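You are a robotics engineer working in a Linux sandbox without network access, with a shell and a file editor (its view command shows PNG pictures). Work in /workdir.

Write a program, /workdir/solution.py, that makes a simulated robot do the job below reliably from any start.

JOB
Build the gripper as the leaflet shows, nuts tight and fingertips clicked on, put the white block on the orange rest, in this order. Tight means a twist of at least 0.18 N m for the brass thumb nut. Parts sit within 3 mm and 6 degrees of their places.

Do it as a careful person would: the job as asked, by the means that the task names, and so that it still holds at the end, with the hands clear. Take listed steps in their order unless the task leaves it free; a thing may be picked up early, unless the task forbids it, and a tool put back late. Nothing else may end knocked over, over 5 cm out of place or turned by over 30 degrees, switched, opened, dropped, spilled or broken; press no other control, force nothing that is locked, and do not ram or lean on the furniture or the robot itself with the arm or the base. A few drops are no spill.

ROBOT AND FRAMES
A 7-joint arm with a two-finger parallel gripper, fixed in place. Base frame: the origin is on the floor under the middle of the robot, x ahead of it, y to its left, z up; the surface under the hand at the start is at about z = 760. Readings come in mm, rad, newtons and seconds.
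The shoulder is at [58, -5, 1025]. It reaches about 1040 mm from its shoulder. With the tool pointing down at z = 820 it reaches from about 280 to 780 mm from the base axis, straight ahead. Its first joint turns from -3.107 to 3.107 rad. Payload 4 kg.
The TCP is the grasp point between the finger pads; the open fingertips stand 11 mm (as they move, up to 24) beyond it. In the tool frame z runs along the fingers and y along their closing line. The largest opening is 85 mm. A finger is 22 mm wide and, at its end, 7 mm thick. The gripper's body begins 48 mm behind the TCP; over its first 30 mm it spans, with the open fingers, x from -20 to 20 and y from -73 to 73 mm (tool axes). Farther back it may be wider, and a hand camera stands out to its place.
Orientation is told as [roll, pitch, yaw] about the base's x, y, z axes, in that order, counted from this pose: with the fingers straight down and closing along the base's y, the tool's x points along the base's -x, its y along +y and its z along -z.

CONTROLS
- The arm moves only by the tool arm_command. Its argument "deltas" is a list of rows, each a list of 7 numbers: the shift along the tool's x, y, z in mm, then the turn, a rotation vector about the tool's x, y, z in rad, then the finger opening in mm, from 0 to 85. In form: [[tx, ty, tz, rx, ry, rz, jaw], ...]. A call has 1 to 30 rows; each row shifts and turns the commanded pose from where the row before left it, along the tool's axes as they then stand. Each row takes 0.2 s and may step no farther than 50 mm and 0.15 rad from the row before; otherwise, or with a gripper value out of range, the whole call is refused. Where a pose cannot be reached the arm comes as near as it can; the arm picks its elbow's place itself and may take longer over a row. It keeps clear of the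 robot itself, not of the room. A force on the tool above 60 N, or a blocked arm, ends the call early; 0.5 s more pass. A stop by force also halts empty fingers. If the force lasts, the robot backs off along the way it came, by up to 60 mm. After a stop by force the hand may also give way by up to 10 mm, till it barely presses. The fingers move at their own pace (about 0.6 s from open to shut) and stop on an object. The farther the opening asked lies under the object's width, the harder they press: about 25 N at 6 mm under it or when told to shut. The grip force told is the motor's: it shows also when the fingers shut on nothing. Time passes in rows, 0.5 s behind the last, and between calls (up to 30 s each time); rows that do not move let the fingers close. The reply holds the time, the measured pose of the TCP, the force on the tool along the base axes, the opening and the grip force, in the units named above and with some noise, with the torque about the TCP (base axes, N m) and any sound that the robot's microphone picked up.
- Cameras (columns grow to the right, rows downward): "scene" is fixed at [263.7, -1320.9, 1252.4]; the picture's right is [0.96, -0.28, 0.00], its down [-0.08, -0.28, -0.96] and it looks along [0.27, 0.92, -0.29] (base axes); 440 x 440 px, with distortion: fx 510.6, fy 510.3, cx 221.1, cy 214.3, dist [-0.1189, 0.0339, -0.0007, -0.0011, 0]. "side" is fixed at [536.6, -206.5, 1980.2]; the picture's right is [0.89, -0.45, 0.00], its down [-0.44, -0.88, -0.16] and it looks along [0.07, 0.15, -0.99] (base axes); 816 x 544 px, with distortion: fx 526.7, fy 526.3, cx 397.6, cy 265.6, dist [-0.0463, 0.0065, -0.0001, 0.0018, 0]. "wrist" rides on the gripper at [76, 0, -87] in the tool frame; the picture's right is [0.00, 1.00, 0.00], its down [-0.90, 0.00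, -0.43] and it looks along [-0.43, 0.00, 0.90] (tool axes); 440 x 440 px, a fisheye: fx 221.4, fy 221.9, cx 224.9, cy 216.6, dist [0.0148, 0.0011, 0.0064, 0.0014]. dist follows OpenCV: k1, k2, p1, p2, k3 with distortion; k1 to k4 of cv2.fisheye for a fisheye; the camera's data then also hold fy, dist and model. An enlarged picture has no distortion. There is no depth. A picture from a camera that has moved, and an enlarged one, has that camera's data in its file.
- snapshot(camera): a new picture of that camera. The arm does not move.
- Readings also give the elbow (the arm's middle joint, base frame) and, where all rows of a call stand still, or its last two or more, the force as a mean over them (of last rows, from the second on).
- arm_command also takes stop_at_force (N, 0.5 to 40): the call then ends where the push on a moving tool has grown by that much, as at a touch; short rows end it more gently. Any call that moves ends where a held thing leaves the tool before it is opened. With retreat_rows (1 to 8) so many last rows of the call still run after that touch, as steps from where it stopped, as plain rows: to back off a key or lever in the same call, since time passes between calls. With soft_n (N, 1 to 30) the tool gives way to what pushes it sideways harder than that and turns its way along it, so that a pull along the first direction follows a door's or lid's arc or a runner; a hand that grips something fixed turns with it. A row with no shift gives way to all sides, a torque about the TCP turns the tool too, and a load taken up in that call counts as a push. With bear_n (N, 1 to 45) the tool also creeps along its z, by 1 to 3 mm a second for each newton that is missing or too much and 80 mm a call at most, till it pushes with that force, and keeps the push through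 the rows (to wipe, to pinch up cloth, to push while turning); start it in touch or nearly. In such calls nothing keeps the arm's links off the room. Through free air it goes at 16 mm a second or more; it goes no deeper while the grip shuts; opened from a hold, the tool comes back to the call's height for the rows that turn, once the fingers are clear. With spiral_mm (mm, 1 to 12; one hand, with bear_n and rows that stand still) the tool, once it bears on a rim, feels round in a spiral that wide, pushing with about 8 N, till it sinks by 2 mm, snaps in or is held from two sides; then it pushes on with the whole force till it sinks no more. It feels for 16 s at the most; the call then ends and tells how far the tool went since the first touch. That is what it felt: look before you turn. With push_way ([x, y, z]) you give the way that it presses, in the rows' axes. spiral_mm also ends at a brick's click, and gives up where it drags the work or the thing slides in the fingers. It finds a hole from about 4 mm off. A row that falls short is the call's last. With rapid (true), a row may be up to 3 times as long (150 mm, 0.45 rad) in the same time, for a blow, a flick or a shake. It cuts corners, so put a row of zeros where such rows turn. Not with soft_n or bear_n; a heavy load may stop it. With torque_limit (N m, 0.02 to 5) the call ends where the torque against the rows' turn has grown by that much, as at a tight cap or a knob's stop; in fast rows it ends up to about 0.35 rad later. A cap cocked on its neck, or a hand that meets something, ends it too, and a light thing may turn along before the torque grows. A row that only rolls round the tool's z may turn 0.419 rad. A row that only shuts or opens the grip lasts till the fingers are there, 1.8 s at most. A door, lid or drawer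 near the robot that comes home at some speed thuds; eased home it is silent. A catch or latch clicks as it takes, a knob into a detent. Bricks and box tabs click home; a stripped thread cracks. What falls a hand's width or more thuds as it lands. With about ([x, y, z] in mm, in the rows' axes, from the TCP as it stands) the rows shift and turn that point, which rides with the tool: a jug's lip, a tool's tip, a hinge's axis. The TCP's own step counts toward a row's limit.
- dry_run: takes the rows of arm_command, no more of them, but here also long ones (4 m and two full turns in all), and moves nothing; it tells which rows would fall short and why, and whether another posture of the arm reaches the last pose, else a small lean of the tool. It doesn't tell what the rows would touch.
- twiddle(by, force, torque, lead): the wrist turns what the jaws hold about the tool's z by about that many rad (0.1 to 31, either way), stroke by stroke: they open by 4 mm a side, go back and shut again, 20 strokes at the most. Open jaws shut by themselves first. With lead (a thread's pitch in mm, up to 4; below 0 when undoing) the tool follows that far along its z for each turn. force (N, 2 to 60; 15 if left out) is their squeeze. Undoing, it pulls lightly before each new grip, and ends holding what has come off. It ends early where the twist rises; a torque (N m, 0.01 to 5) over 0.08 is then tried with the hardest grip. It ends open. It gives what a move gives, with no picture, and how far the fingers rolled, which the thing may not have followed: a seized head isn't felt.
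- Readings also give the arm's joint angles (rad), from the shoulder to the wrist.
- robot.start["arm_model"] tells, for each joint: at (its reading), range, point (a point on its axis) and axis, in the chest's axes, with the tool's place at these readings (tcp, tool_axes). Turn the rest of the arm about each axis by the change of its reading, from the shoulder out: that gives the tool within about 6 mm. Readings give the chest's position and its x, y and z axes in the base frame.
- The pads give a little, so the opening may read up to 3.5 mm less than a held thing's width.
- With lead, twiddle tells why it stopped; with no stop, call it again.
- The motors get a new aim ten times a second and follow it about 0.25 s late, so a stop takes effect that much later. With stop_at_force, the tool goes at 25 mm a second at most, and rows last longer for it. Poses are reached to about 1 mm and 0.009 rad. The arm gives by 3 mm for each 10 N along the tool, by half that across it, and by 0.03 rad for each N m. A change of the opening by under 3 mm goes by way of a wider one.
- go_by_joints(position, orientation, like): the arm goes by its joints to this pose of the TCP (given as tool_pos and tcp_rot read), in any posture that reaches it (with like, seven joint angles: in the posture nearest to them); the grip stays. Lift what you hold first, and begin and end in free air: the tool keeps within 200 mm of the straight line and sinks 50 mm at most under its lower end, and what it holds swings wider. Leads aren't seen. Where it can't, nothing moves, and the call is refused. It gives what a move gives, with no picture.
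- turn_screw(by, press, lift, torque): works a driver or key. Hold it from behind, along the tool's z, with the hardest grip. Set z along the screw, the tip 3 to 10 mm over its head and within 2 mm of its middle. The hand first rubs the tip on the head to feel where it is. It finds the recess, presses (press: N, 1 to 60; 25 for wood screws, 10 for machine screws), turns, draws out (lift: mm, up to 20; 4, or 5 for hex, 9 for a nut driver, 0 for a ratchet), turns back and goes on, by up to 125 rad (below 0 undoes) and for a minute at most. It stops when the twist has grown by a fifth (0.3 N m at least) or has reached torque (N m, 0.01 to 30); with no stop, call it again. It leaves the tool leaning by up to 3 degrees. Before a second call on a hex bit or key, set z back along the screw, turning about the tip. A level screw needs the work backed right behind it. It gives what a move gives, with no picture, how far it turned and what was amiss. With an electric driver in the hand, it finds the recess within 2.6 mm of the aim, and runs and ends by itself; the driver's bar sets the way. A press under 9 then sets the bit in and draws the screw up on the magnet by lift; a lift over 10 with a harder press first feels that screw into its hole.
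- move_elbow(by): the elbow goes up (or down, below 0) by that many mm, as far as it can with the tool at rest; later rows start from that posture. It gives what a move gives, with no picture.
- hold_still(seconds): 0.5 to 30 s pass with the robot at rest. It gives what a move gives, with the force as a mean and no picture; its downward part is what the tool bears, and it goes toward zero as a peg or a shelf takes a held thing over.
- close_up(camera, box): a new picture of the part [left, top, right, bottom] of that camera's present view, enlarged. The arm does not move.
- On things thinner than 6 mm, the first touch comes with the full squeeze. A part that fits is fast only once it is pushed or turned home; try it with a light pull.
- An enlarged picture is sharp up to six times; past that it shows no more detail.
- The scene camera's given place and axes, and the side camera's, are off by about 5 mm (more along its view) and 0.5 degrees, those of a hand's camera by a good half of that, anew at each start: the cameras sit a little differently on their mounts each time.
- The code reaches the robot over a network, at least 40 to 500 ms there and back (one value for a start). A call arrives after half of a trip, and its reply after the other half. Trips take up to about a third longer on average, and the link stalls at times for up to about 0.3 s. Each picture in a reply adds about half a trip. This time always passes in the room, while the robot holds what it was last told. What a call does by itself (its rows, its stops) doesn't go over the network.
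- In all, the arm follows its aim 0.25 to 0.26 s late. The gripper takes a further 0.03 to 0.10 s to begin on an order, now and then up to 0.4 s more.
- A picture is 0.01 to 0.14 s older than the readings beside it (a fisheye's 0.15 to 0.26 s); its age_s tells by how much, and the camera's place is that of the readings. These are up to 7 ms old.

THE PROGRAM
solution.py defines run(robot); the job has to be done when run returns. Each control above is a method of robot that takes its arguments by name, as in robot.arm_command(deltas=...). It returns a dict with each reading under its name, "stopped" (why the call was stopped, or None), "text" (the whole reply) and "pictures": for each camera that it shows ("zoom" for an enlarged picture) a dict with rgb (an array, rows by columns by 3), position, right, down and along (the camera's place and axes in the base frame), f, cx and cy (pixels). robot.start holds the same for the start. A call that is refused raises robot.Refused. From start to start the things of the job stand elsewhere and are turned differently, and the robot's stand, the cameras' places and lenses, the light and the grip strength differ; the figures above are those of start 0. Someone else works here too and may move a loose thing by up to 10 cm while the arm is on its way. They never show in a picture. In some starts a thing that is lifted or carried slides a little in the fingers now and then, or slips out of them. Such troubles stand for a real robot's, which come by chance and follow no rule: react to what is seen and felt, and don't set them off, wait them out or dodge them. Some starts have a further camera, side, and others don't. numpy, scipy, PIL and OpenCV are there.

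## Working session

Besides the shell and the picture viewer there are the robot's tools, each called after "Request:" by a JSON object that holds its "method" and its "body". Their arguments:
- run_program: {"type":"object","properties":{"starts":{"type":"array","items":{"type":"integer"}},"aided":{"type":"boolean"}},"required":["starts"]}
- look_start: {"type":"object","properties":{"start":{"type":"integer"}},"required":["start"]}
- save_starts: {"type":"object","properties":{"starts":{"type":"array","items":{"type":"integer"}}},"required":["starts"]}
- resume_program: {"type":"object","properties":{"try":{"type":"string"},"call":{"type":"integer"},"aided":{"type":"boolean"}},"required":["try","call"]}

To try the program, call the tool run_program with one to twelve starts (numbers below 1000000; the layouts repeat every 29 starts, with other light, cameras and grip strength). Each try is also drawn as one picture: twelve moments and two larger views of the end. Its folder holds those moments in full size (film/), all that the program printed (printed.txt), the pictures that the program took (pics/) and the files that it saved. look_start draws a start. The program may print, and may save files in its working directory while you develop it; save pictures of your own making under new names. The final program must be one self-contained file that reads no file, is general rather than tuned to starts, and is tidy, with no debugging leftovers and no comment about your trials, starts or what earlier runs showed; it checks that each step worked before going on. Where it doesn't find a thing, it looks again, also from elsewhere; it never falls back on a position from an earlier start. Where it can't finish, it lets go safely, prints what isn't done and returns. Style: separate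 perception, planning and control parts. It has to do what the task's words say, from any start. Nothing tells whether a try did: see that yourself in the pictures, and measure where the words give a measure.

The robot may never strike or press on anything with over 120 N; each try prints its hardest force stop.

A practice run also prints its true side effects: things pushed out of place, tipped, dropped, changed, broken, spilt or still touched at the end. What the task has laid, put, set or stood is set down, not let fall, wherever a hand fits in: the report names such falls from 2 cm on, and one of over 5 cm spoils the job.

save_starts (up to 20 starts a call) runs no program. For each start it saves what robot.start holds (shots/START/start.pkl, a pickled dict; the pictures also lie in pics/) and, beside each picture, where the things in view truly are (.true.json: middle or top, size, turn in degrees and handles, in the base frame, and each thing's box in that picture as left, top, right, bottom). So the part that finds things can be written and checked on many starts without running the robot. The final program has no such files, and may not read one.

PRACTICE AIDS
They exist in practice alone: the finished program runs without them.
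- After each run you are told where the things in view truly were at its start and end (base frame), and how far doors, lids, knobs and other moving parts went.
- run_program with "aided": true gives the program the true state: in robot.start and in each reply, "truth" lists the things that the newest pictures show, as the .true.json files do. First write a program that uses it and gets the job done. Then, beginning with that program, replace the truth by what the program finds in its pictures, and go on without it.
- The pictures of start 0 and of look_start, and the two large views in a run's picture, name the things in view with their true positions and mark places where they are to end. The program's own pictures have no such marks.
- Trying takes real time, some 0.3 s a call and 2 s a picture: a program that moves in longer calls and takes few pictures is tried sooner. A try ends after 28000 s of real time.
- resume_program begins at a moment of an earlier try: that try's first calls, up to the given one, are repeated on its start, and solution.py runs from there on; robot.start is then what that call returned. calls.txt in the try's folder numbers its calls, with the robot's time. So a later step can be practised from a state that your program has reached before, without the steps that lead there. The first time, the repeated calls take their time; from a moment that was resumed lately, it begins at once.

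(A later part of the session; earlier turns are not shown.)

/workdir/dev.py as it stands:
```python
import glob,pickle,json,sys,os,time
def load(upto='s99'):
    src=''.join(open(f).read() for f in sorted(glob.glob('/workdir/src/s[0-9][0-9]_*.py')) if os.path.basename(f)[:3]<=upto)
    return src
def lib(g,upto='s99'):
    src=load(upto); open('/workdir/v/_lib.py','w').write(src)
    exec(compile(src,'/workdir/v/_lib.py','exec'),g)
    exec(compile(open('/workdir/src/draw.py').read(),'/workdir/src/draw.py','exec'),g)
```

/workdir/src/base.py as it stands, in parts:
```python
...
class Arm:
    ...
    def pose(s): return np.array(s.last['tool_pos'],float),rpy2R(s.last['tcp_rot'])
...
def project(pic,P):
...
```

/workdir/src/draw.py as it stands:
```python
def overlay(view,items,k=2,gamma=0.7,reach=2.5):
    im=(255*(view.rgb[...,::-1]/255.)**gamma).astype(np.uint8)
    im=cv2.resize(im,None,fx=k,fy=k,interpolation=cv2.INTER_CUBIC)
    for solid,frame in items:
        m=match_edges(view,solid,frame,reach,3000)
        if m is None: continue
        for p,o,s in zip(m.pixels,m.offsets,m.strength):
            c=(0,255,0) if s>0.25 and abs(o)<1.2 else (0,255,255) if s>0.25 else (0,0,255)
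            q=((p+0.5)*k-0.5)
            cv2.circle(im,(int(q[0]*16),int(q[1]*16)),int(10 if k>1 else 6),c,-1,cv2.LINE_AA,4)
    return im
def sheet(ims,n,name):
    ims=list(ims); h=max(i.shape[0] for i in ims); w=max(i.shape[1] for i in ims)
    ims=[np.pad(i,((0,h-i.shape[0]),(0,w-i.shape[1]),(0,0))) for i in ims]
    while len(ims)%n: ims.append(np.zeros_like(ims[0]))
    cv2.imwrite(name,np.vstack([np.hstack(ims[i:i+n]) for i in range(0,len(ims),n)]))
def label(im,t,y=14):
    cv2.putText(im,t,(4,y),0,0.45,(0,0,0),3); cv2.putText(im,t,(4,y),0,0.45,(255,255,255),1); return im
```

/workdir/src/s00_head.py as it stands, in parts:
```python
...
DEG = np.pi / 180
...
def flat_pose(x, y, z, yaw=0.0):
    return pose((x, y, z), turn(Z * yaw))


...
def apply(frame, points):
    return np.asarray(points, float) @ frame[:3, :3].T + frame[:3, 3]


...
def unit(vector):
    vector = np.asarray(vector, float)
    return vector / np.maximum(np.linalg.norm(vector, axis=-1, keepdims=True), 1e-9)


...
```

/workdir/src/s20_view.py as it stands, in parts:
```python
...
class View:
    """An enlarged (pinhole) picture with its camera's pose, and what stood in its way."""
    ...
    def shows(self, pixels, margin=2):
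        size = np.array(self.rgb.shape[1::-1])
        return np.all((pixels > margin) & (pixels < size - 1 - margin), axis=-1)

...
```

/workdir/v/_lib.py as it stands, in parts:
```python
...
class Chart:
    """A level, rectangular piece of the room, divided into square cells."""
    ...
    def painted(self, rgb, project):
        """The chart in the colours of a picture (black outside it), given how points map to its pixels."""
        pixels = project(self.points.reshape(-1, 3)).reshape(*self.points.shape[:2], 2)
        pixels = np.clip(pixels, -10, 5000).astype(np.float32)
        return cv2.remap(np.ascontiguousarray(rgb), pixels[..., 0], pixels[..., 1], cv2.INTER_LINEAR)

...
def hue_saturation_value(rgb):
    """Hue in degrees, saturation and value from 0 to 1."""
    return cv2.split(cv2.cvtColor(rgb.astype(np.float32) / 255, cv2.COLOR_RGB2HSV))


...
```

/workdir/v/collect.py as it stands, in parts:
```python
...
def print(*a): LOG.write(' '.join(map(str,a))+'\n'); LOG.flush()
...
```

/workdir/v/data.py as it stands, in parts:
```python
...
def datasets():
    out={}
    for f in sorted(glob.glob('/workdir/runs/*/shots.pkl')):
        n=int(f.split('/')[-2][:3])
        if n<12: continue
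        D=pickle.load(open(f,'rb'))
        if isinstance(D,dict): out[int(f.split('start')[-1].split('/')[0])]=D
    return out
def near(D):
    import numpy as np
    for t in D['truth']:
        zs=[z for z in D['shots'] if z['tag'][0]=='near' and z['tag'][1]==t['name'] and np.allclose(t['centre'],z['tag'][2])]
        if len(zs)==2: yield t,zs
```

View /workdir/v/leaf.png

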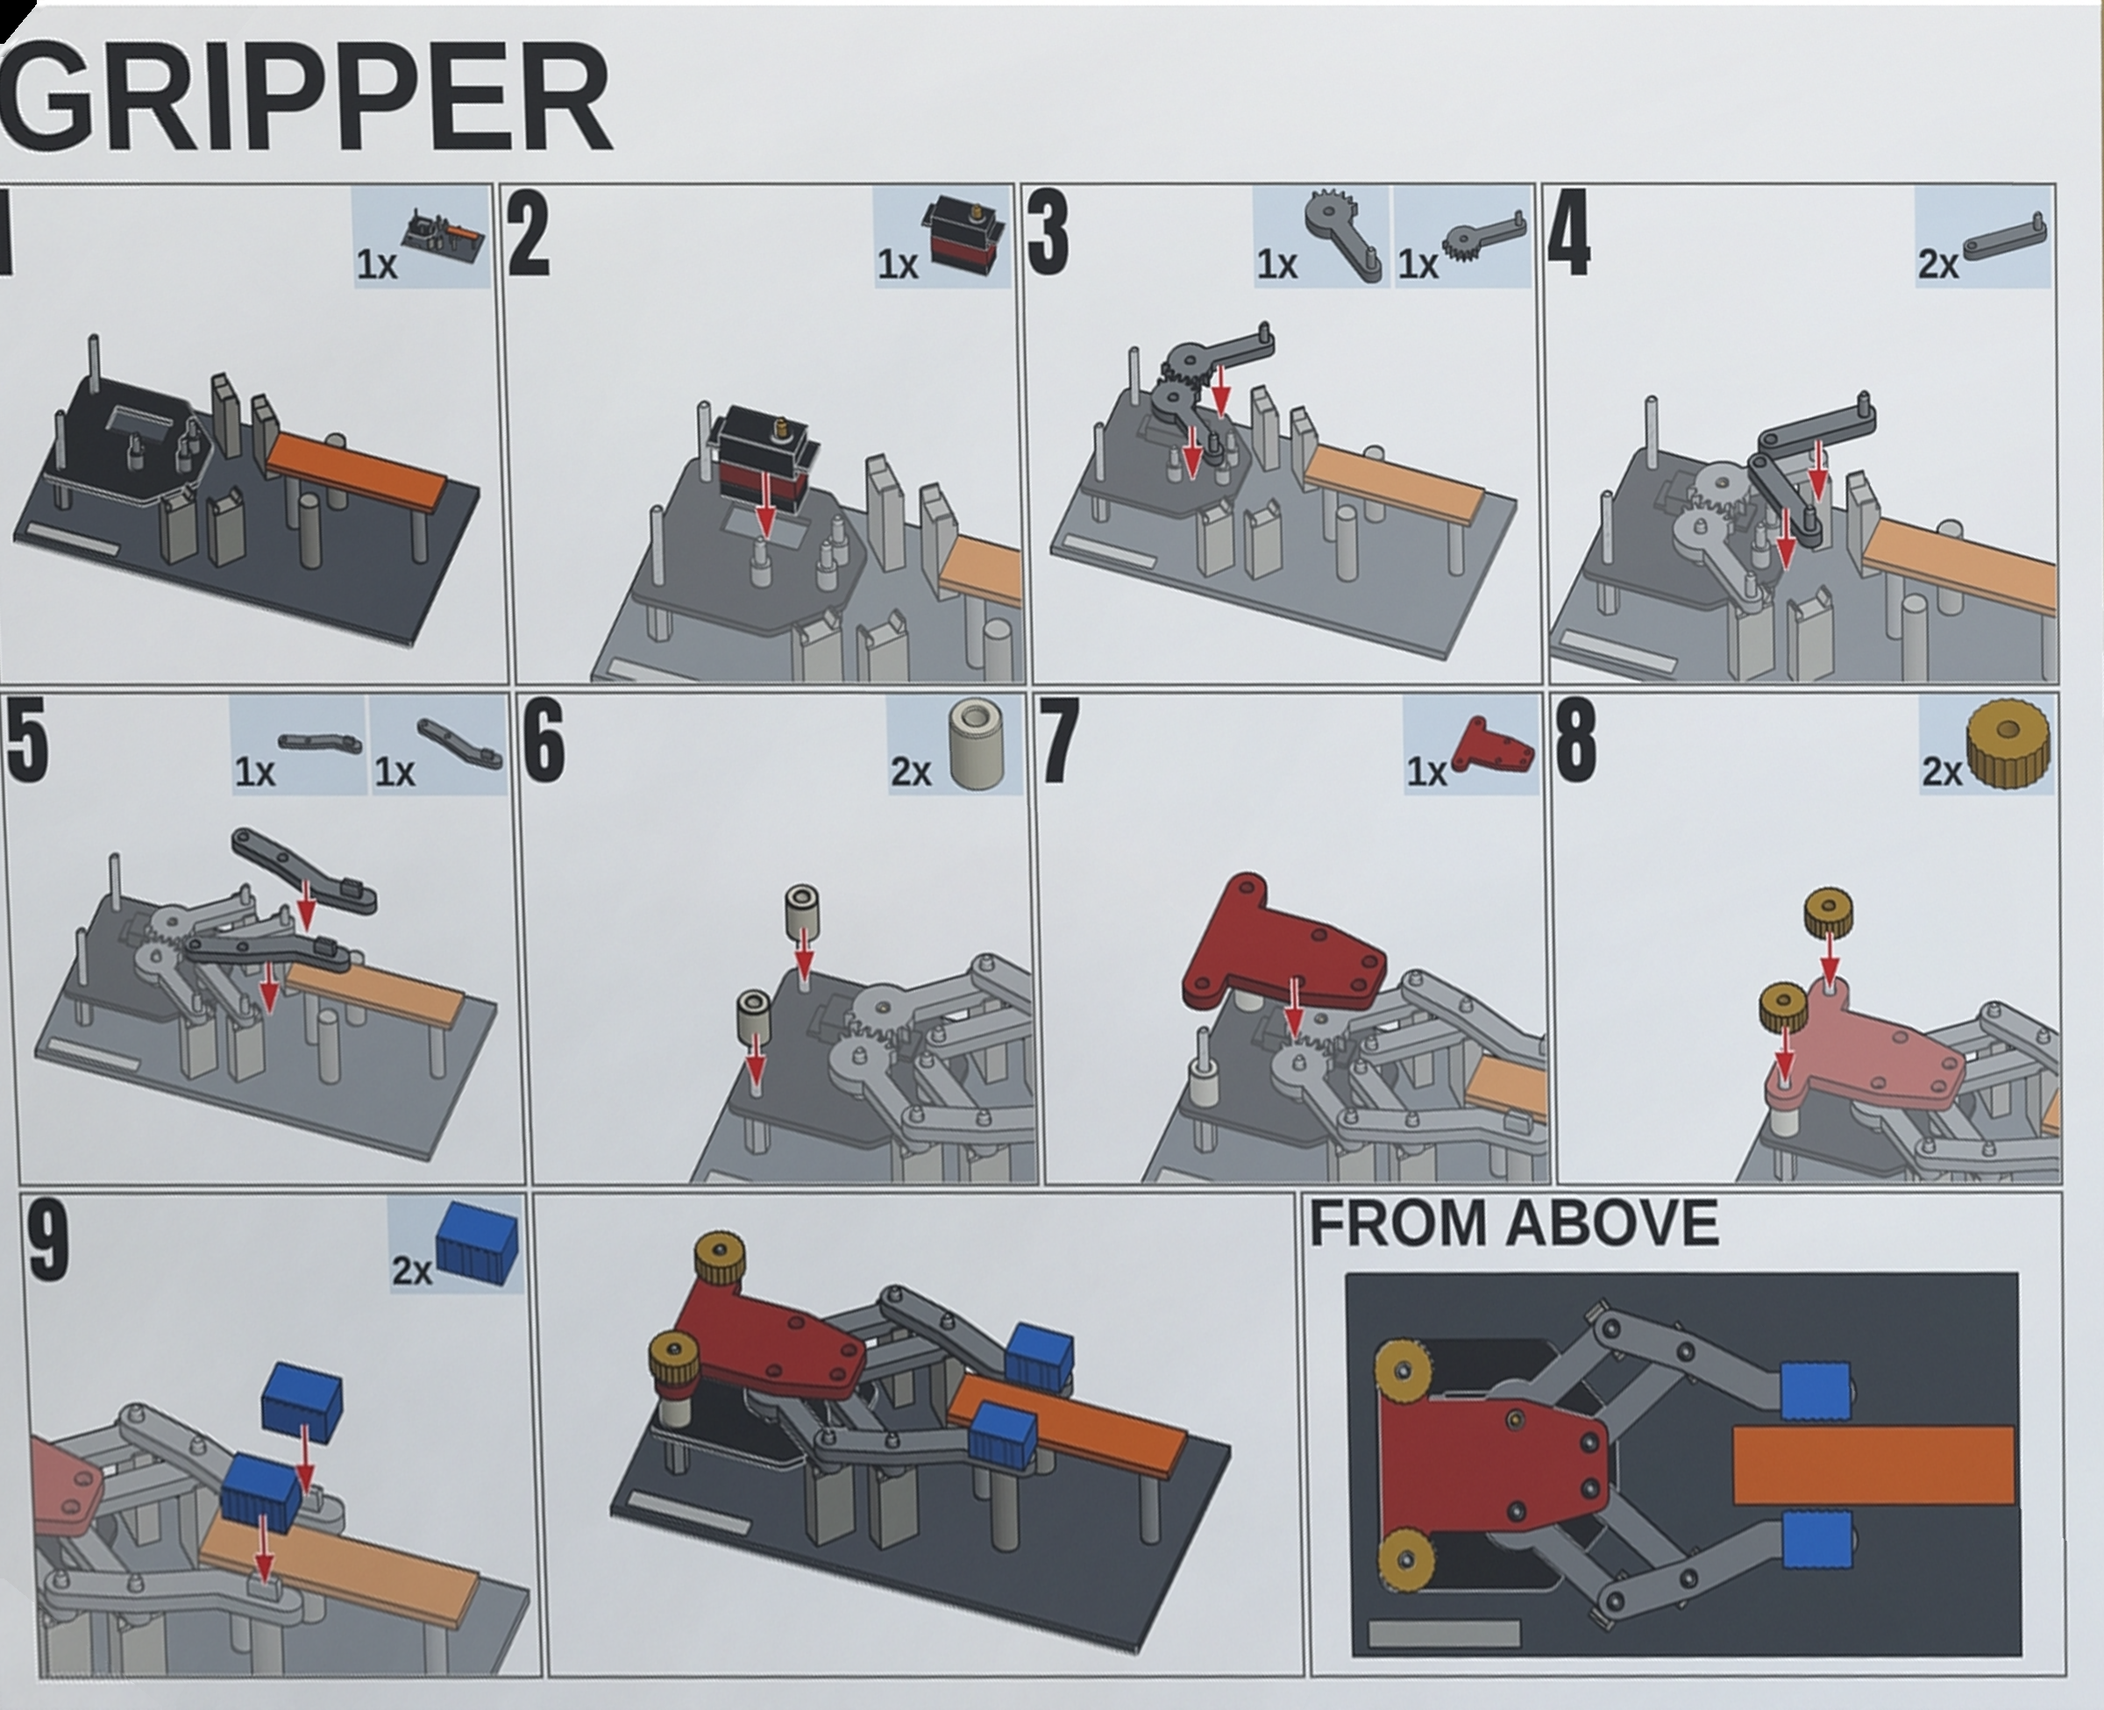

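View /workdir/start0/pics/000_side.png

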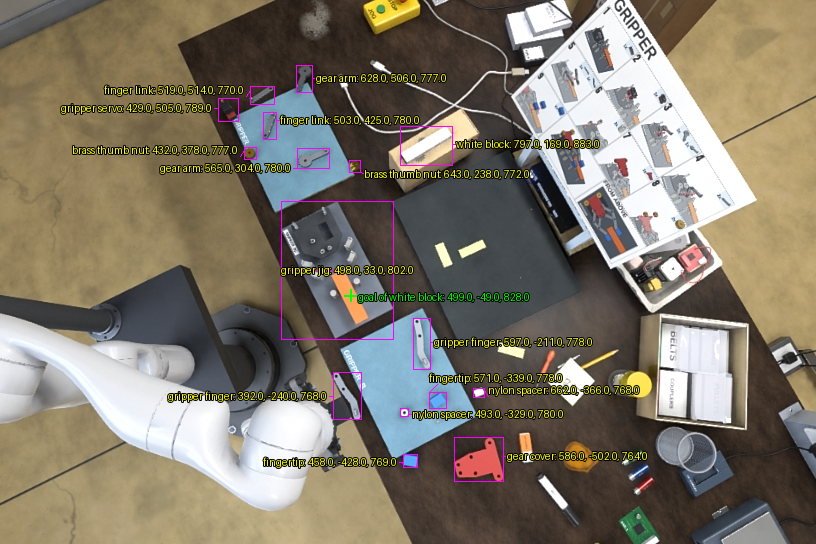

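```bash
cd /workdir; cat > v/a1.py <<'EOF'
import dev; from dev import *; dev.lib(globals())
sys.path.insert(0,'v'); from data import *
DS=datasets(); print(sorted(DS))
D=DS[int(sys.argv[1])]
ims=[z['rgb'][...,::-1] for z in D['shots'] if z['tag']=='tile']
print([i.shape for i in ims],[round(z['f']) for z in D['shots'] if z['tag']=='tile'])
sheet([ims[i] for i in (2,3,4,5,1,0,7,6)],4,'v/a.png')
for t in D['truth']: print(t)
EOF
./py v/a1.py 17
```

```text
[0, 1, 2, 3, 4, 5, 6, 7, 8, 9, 10, 11, 12, 15, 16, 17, 19, 20, 22, 24]
[(440, 440, 3), (440, 440, 3), (440, 440, 3), (440, 440, 3), (440, 440, 3), (440, 440, 3), (440, 440, 3), (440, 440, 3)] [348, 349, 346, 348, 348, 348, 348, 348]
{'name': 'gripper servo', 'centre': [470.0, 285.0, 793.0], 'size': [54.0, 20.0, 46.0], 'yaw': 54.0, 'tilt': 0, 'foot_top_z': [770.0, 816.0]}
{'name': 'gear arm', 'centre': [374.0, 307.0, 781.0], 'size': [81.0, 35.0, 21.0], 'yaw': -21.0, 'tilt': 16, 'foot_top_z': [758.0, 803.0]}
{'name': 'finger link', 'centre': [439.0, 469.0, 780.0], 'size': [68.0, 13.0, 21.0], 'yaw': 113.0, 'tilt': 0, 'foot_top_z': [770.0, 791.0]}
{'name': 'gripper finger', 'centre': [341.0, -290.0, 768.0], 'size': [113.0, 39.0, 17.0], 'yaw': 103.0, 'tilt': 0, 'foot_top_z': [760.0, 777.0]}
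{'name': 'nylon spacer', 'centre': [604.0, -428.0, 770.0], 'size': [16.0, 15.0, 20.0], 'yaw': -83.0, 'tilt': 0, 'foot_top_z': [760.0, 780.0]}
{'name': 'gear arm', 'centre': [599.0, 459.0, 770.0], 'size': [81.0, 35.0, 21.0], 'yaw': 102.0, 'tilt': 0, 'foot_top_z': [760.0, 781.0]}
{'name': 'finger link', 'centre': [508.0, 529.0, 770.0], 'size': [68.0, 13.0, 21.0], 'yaw': -39.0, 'tilt': 0, 'foot_top_z': [760.0, 781.0]}
{'name': 'gripper finger', 'centre': [362.0, 18.0, 768.0], 'size': [113.0, 39.0, 17.0], 'yaw': -118.0, 'tilt': 0, 'foot_top_z': [760.0, 777.0]}
{'name': 'nylon spacer', 'centre': [503.0, -115.0, 768.0], 'size': [16.0, 15.0, 20.0], 'yaw': 5.0, 'tilt': 90, 'foot_top_z': [758.0, 778.0]}
{'name': 'gear cover', 'centre': [414.0, -425.0, 772.0], 'size': [98.0, 95.0, 8.0], 'yaw': 1.0, 'tilt': 9, 'foot_top_z': [760.0, 783.0]}
{'name': 'fingertip', 'centre': [506.0, -435.0, 771.0], 'size': [30.0, 22.0, 17.0], 'yaw': 167.0, 'tilt': 90, 'foot_top_z': [760.0, 782.0]}
{'name': 'brass thumb nut', 'centre': [409.0, 183.0, 767.0], 'size': [26.0, 26.0, 15.0], 'yaw': 99.0, 'tilt': 0, 'foot_top_z': [760.0, 775.0]}
{'name': 'fingertip', 'centre': [492.0, -187.0, 778.0], 'size': [30.0, 22.0, 17.0], 'yaw': 96.0, 'tilt': 0, 'foot_top_z': [770.0, 787.0]}
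{'name': 'brass thumb nut', 'centre': [404.0, 113.0, 767.0], 'size': [26.0, 26.0, 15.0], 'yaw': 157.0, 'tilt': 0, 'foot_top_z': [760.0, 775.0]}
{'name': 'white block', 'centre': [723.0, 168.0, 883.0], 'corners': [[782.0, 175.0, 883.0], [665.0, 185.0, 883.0], [663.0, 161.0, 883.0], [780.0, 151.0, 883.0]], 'top_z': 891.0}
```

View /workdir/v/a.png

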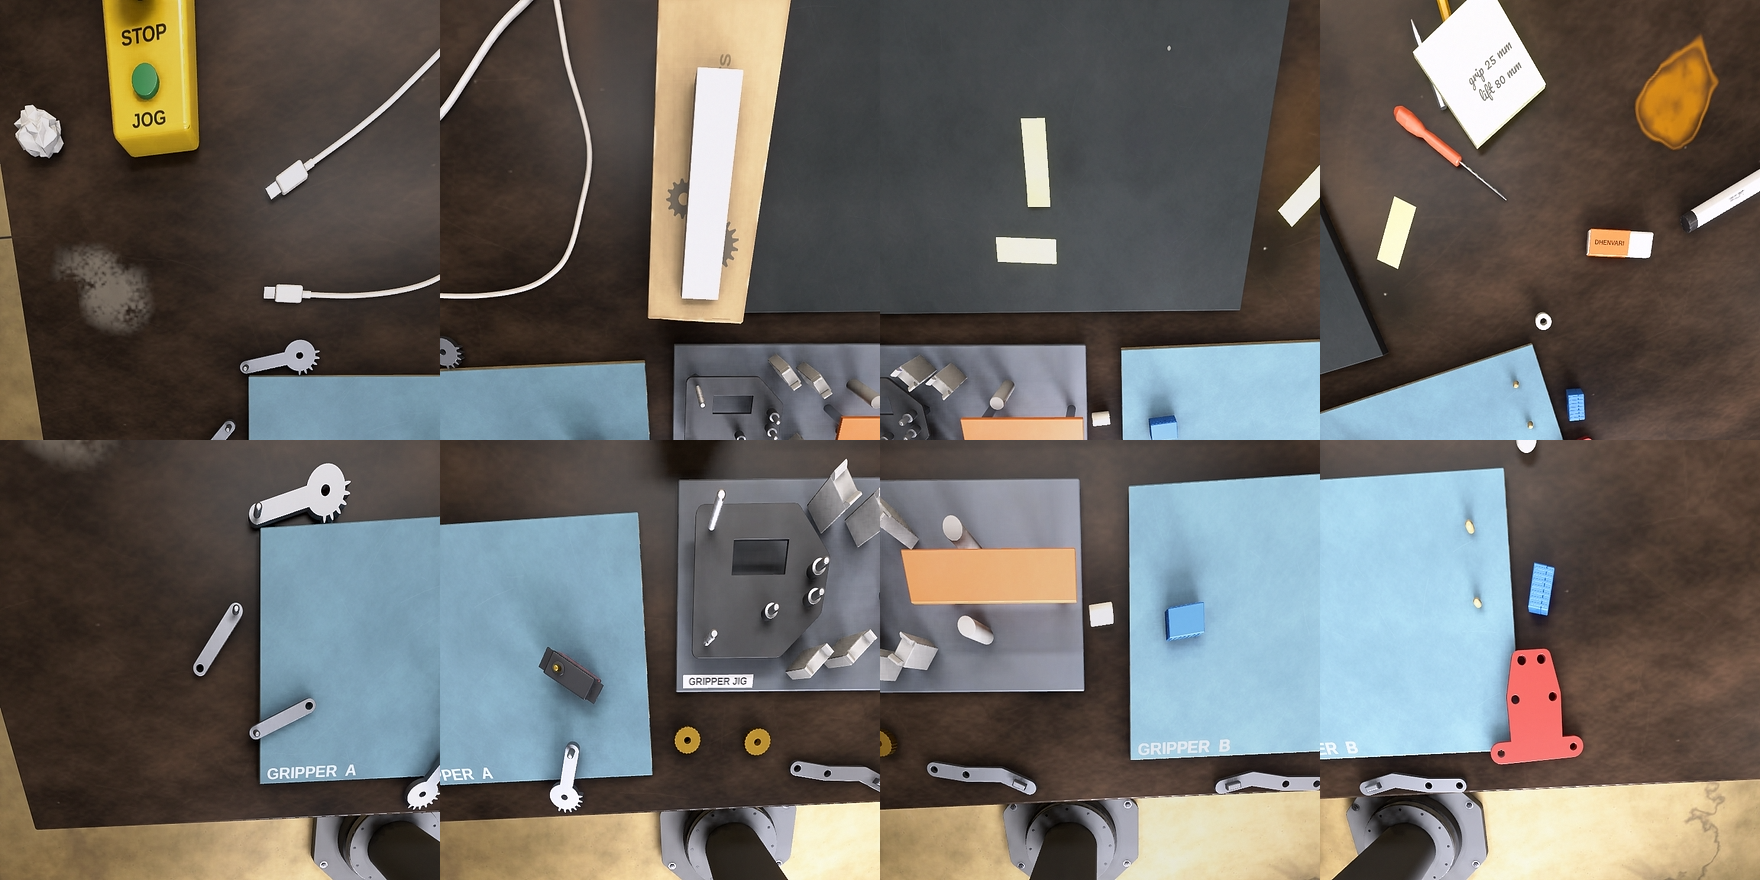

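```bash
cd /workdir; cat > v/a2.py <<'EOF'
import dev; from dev import *; dev.lib(globals())
sys.path.insert(0,'v'); from data import *
DS=datasets()
D=DS[int(sys.argv[1])]
ims=[]
for t,zs in near(D):
    for z in zs: ims.append(label(cv2.resize(z['rgb'][...,::-1],(300,300),interpolation=cv2.INTER_AREA).copy(),'%s %s'%(t['name'],t.get('tilt'))))
sheet(ims,6,'v/a.png')
EOF
./py v/a2.py 17
```

```text
(no output)
```

View /workdir/v/a.png

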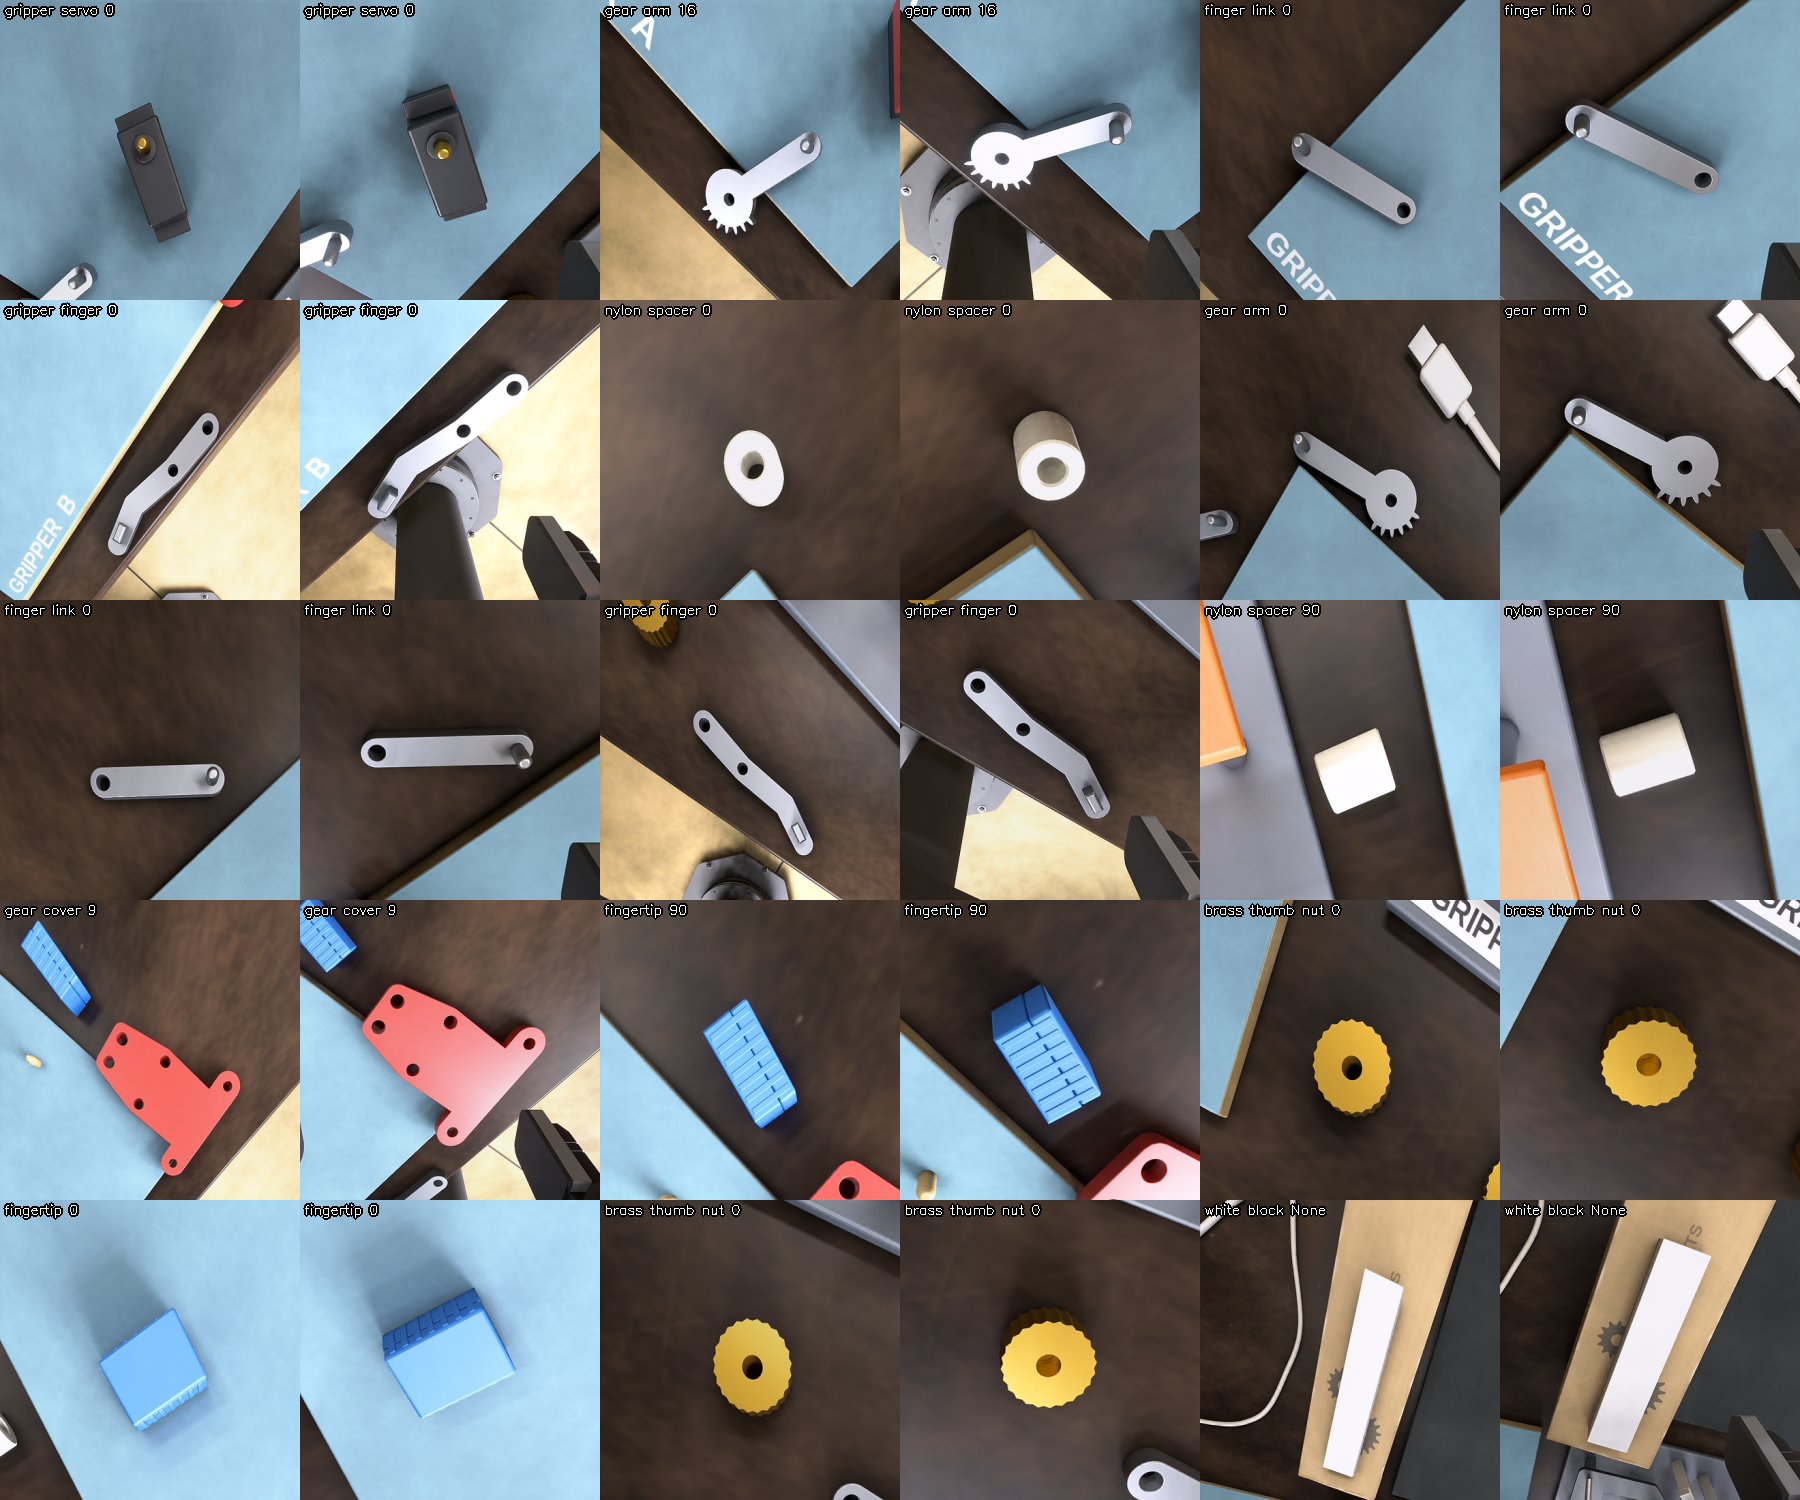

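```bash
cd /workdir; cat > v/a3.py <<'EOF'
import dev; from dev import *; dev.lib(globals())
sys.path.insert(0,'v'); from data import *
np.set_printoptions(precision=2,suppress=True,linewidth=200)
DS=datasets()
pts={'gripper servo':[(-10,0,13),(-3,5,13)],'gear arm':[(0,0,-2.5),(8,0,-2.5)],'finger link':[(0,0,-2.5),(-10,0,-2.5)],'gripper finger':[(0,0,-0.6)],'nylon spacer':[(5.5,0,10),(-5.5,0,10)],'gear cover':[(0,0,4),(-20,0,4)],'fingertip':[(0,0,8.5),(5,3,8.5)],'brass thumb nut':[(8,0,7.5),(-8,0,7.5)]}
import collections
S=collections.defaultdict(list)
for s,D in DS.items():
  for z in D['shots']:
    if z['tag']!='tile' and z['tag'][0]!='near': continue
    v=View(z,D['mount']); hsv=np.dstack(hue_saturation_value(cv2.GaussianBlur(v.rgb,(0,0),0.7)))
    for t in z['truth']:
        if t['name'] not in pts or t['tilt']>20: continue
        P=apply(flat_pose(*t['centre'],t['yaw']*DEG),pts[t['name']]); px=v.project(P)
        if not v.shows(px,5).all(): continue
        for p in px: S[t['name']].append(hsv[int(p[1]+.5),int(p[0]+.5)])
    if z['tag']=='tile':
        for n,q in (('mat',[(315,0,10),(-315,0,10),(280,30,10),(-280,30,10)]),('table',[(560,-50,0),(-560,-50,0),(0,-120,0),(-480,100,0)])):
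            for p in v.project(apply(D['jig'],q)):
                if v.shows(p,5): S[n].append(hsv[int(p[1]+.5),int(p[0]+.5)])
for n,a in S.items():
    a=np.array(a); 
    if n in('gear cover','table'): a[:,0]=(a[:,0]+180)%360-180
    print(n,len(a))
    for k in range(3): print('   ','HSV'[k],np.percentile(a[:,k],[0.5,2,10,50,90,98,99.5]))
EOF
./py v/a3.py
```

```text
gear arm 336
    H [  0.     0.    20.   221.54 300.   335.33 352.26]
    S [0.   0.01 0.01 0.05 0.11 0.19 0.21]
    V [0.35 0.38 0.47 0.62 0.84 0.99 1.  ]
finger link 310
    H [  0.     0.    21.64 220.   300.   339.55 346.37]
    S [0.01 0.01 0.02 0.06 0.14 0.2  0.22]
    V [0.21 0.36 0.47 0.63 0.77 0.94 0.98]
mat 268
    H [ 24.    46.95 194.67 200.   206.04 230.   309.9 ]
    S [0.02 0.04 0.19 0.29 0.35 0.4  0.41]
    V [0.22 0.29 0.54 0.69 0.84 0.91 0.95]
table 132
    H [-154.36 -138.64   18.     24.     27.67   36.88   39.39]
    S [0.1  0.12 0.2  0.38 0.45 0.68 0.75]
    V [0.11 0.13 0.16 0.23 0.36 0.76 0.91]
gripper servo 132
    H [  0.     0.    12.   230.   300.   338.45 344.31]
    S [0.   0.01 0.02 0.07 0.13 0.23 0.24]
    V [0.17 0.18 0.21 0.28 0.4  0.52 0.54]
nylon spacer 330
    H [  0.     0.     0.    49.71 210.   300.   333.55]
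    S [0.   0.   0.   0.03 0.09 0.15 0.34]
    V [0.14 0.34 0.8  0.97 1.   1.   1.  ]
gripper finger 189
    H [  0.     0.    25.71 221.05 301.2  341.2  354.63]
    S [0.   0.01 0.02 0.07 0.16 0.23 0.38]
    V [0.15 0.4  0.54 0.76 0.93 1.   1.  ]
gear cover 148
    H [-47.38  -5.31  -1.28   1.95   3.76   4.71  13.26]
    S [0.09 0.15 0.52 0.61 0.66 0.68 0.68]
    V [0.13 0.16 0.71 0.86 0.97 1.   1.  ]
fingertip 298
    H [203.47 204.43 207.74 212.35 214.69 216.07 216.15]
    S [0.36 0.49 0.57 0.64 0.72 0.75 0.76]
    V [0.71 0.78 0.85 0.96 1.   1.   1.  ]
brass thumb nut 224
    H [35.29 36.74 38.15 41.47 50.77 62.36 85.41]
    S [0.04 0.11 0.51 0.73 0.78 0.83 0.84]
    V [0.2  0.32 0.41 0.7  0.97 1.   1.  ]
```

```bash
cd /workdir; cat > v/a4.py <<'EOF'
import dev; from dev import *; dev.lib(globals())
sys.path.insert(0,'v'); from data import *
DS=datasets()
ims=[]
for s in map(int,sys.argv[1:]):
    D=DS[s]; tiles=[View(z,D['mount']) for z in D['shots'] if z['tag']=='tile']
    chart=Chart(D['jig']@pose((0,80,10)),680,330,1.6)
    out=np.zeros(chart.points.shape,np.uint8); best=np.full(out.shape[:2],-1.)
    for v in tiles:
        px=v.project(chart.points); w=np.where(v.shows(px),-unit(chart.points-v.eye)[...,2],-1)
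        out[w>best]=chart.painted(v.rgb,v.project)[w>best]; best=np.maximum(best,w)
    ims.append(label(out[::-1,:,::-1].copy(),str(s)))
sheet(ims,2,'v/a.png')
EOF
./py v/a4.py 1 2 3 6 7 8 10 11
```

```text
(no output)
```

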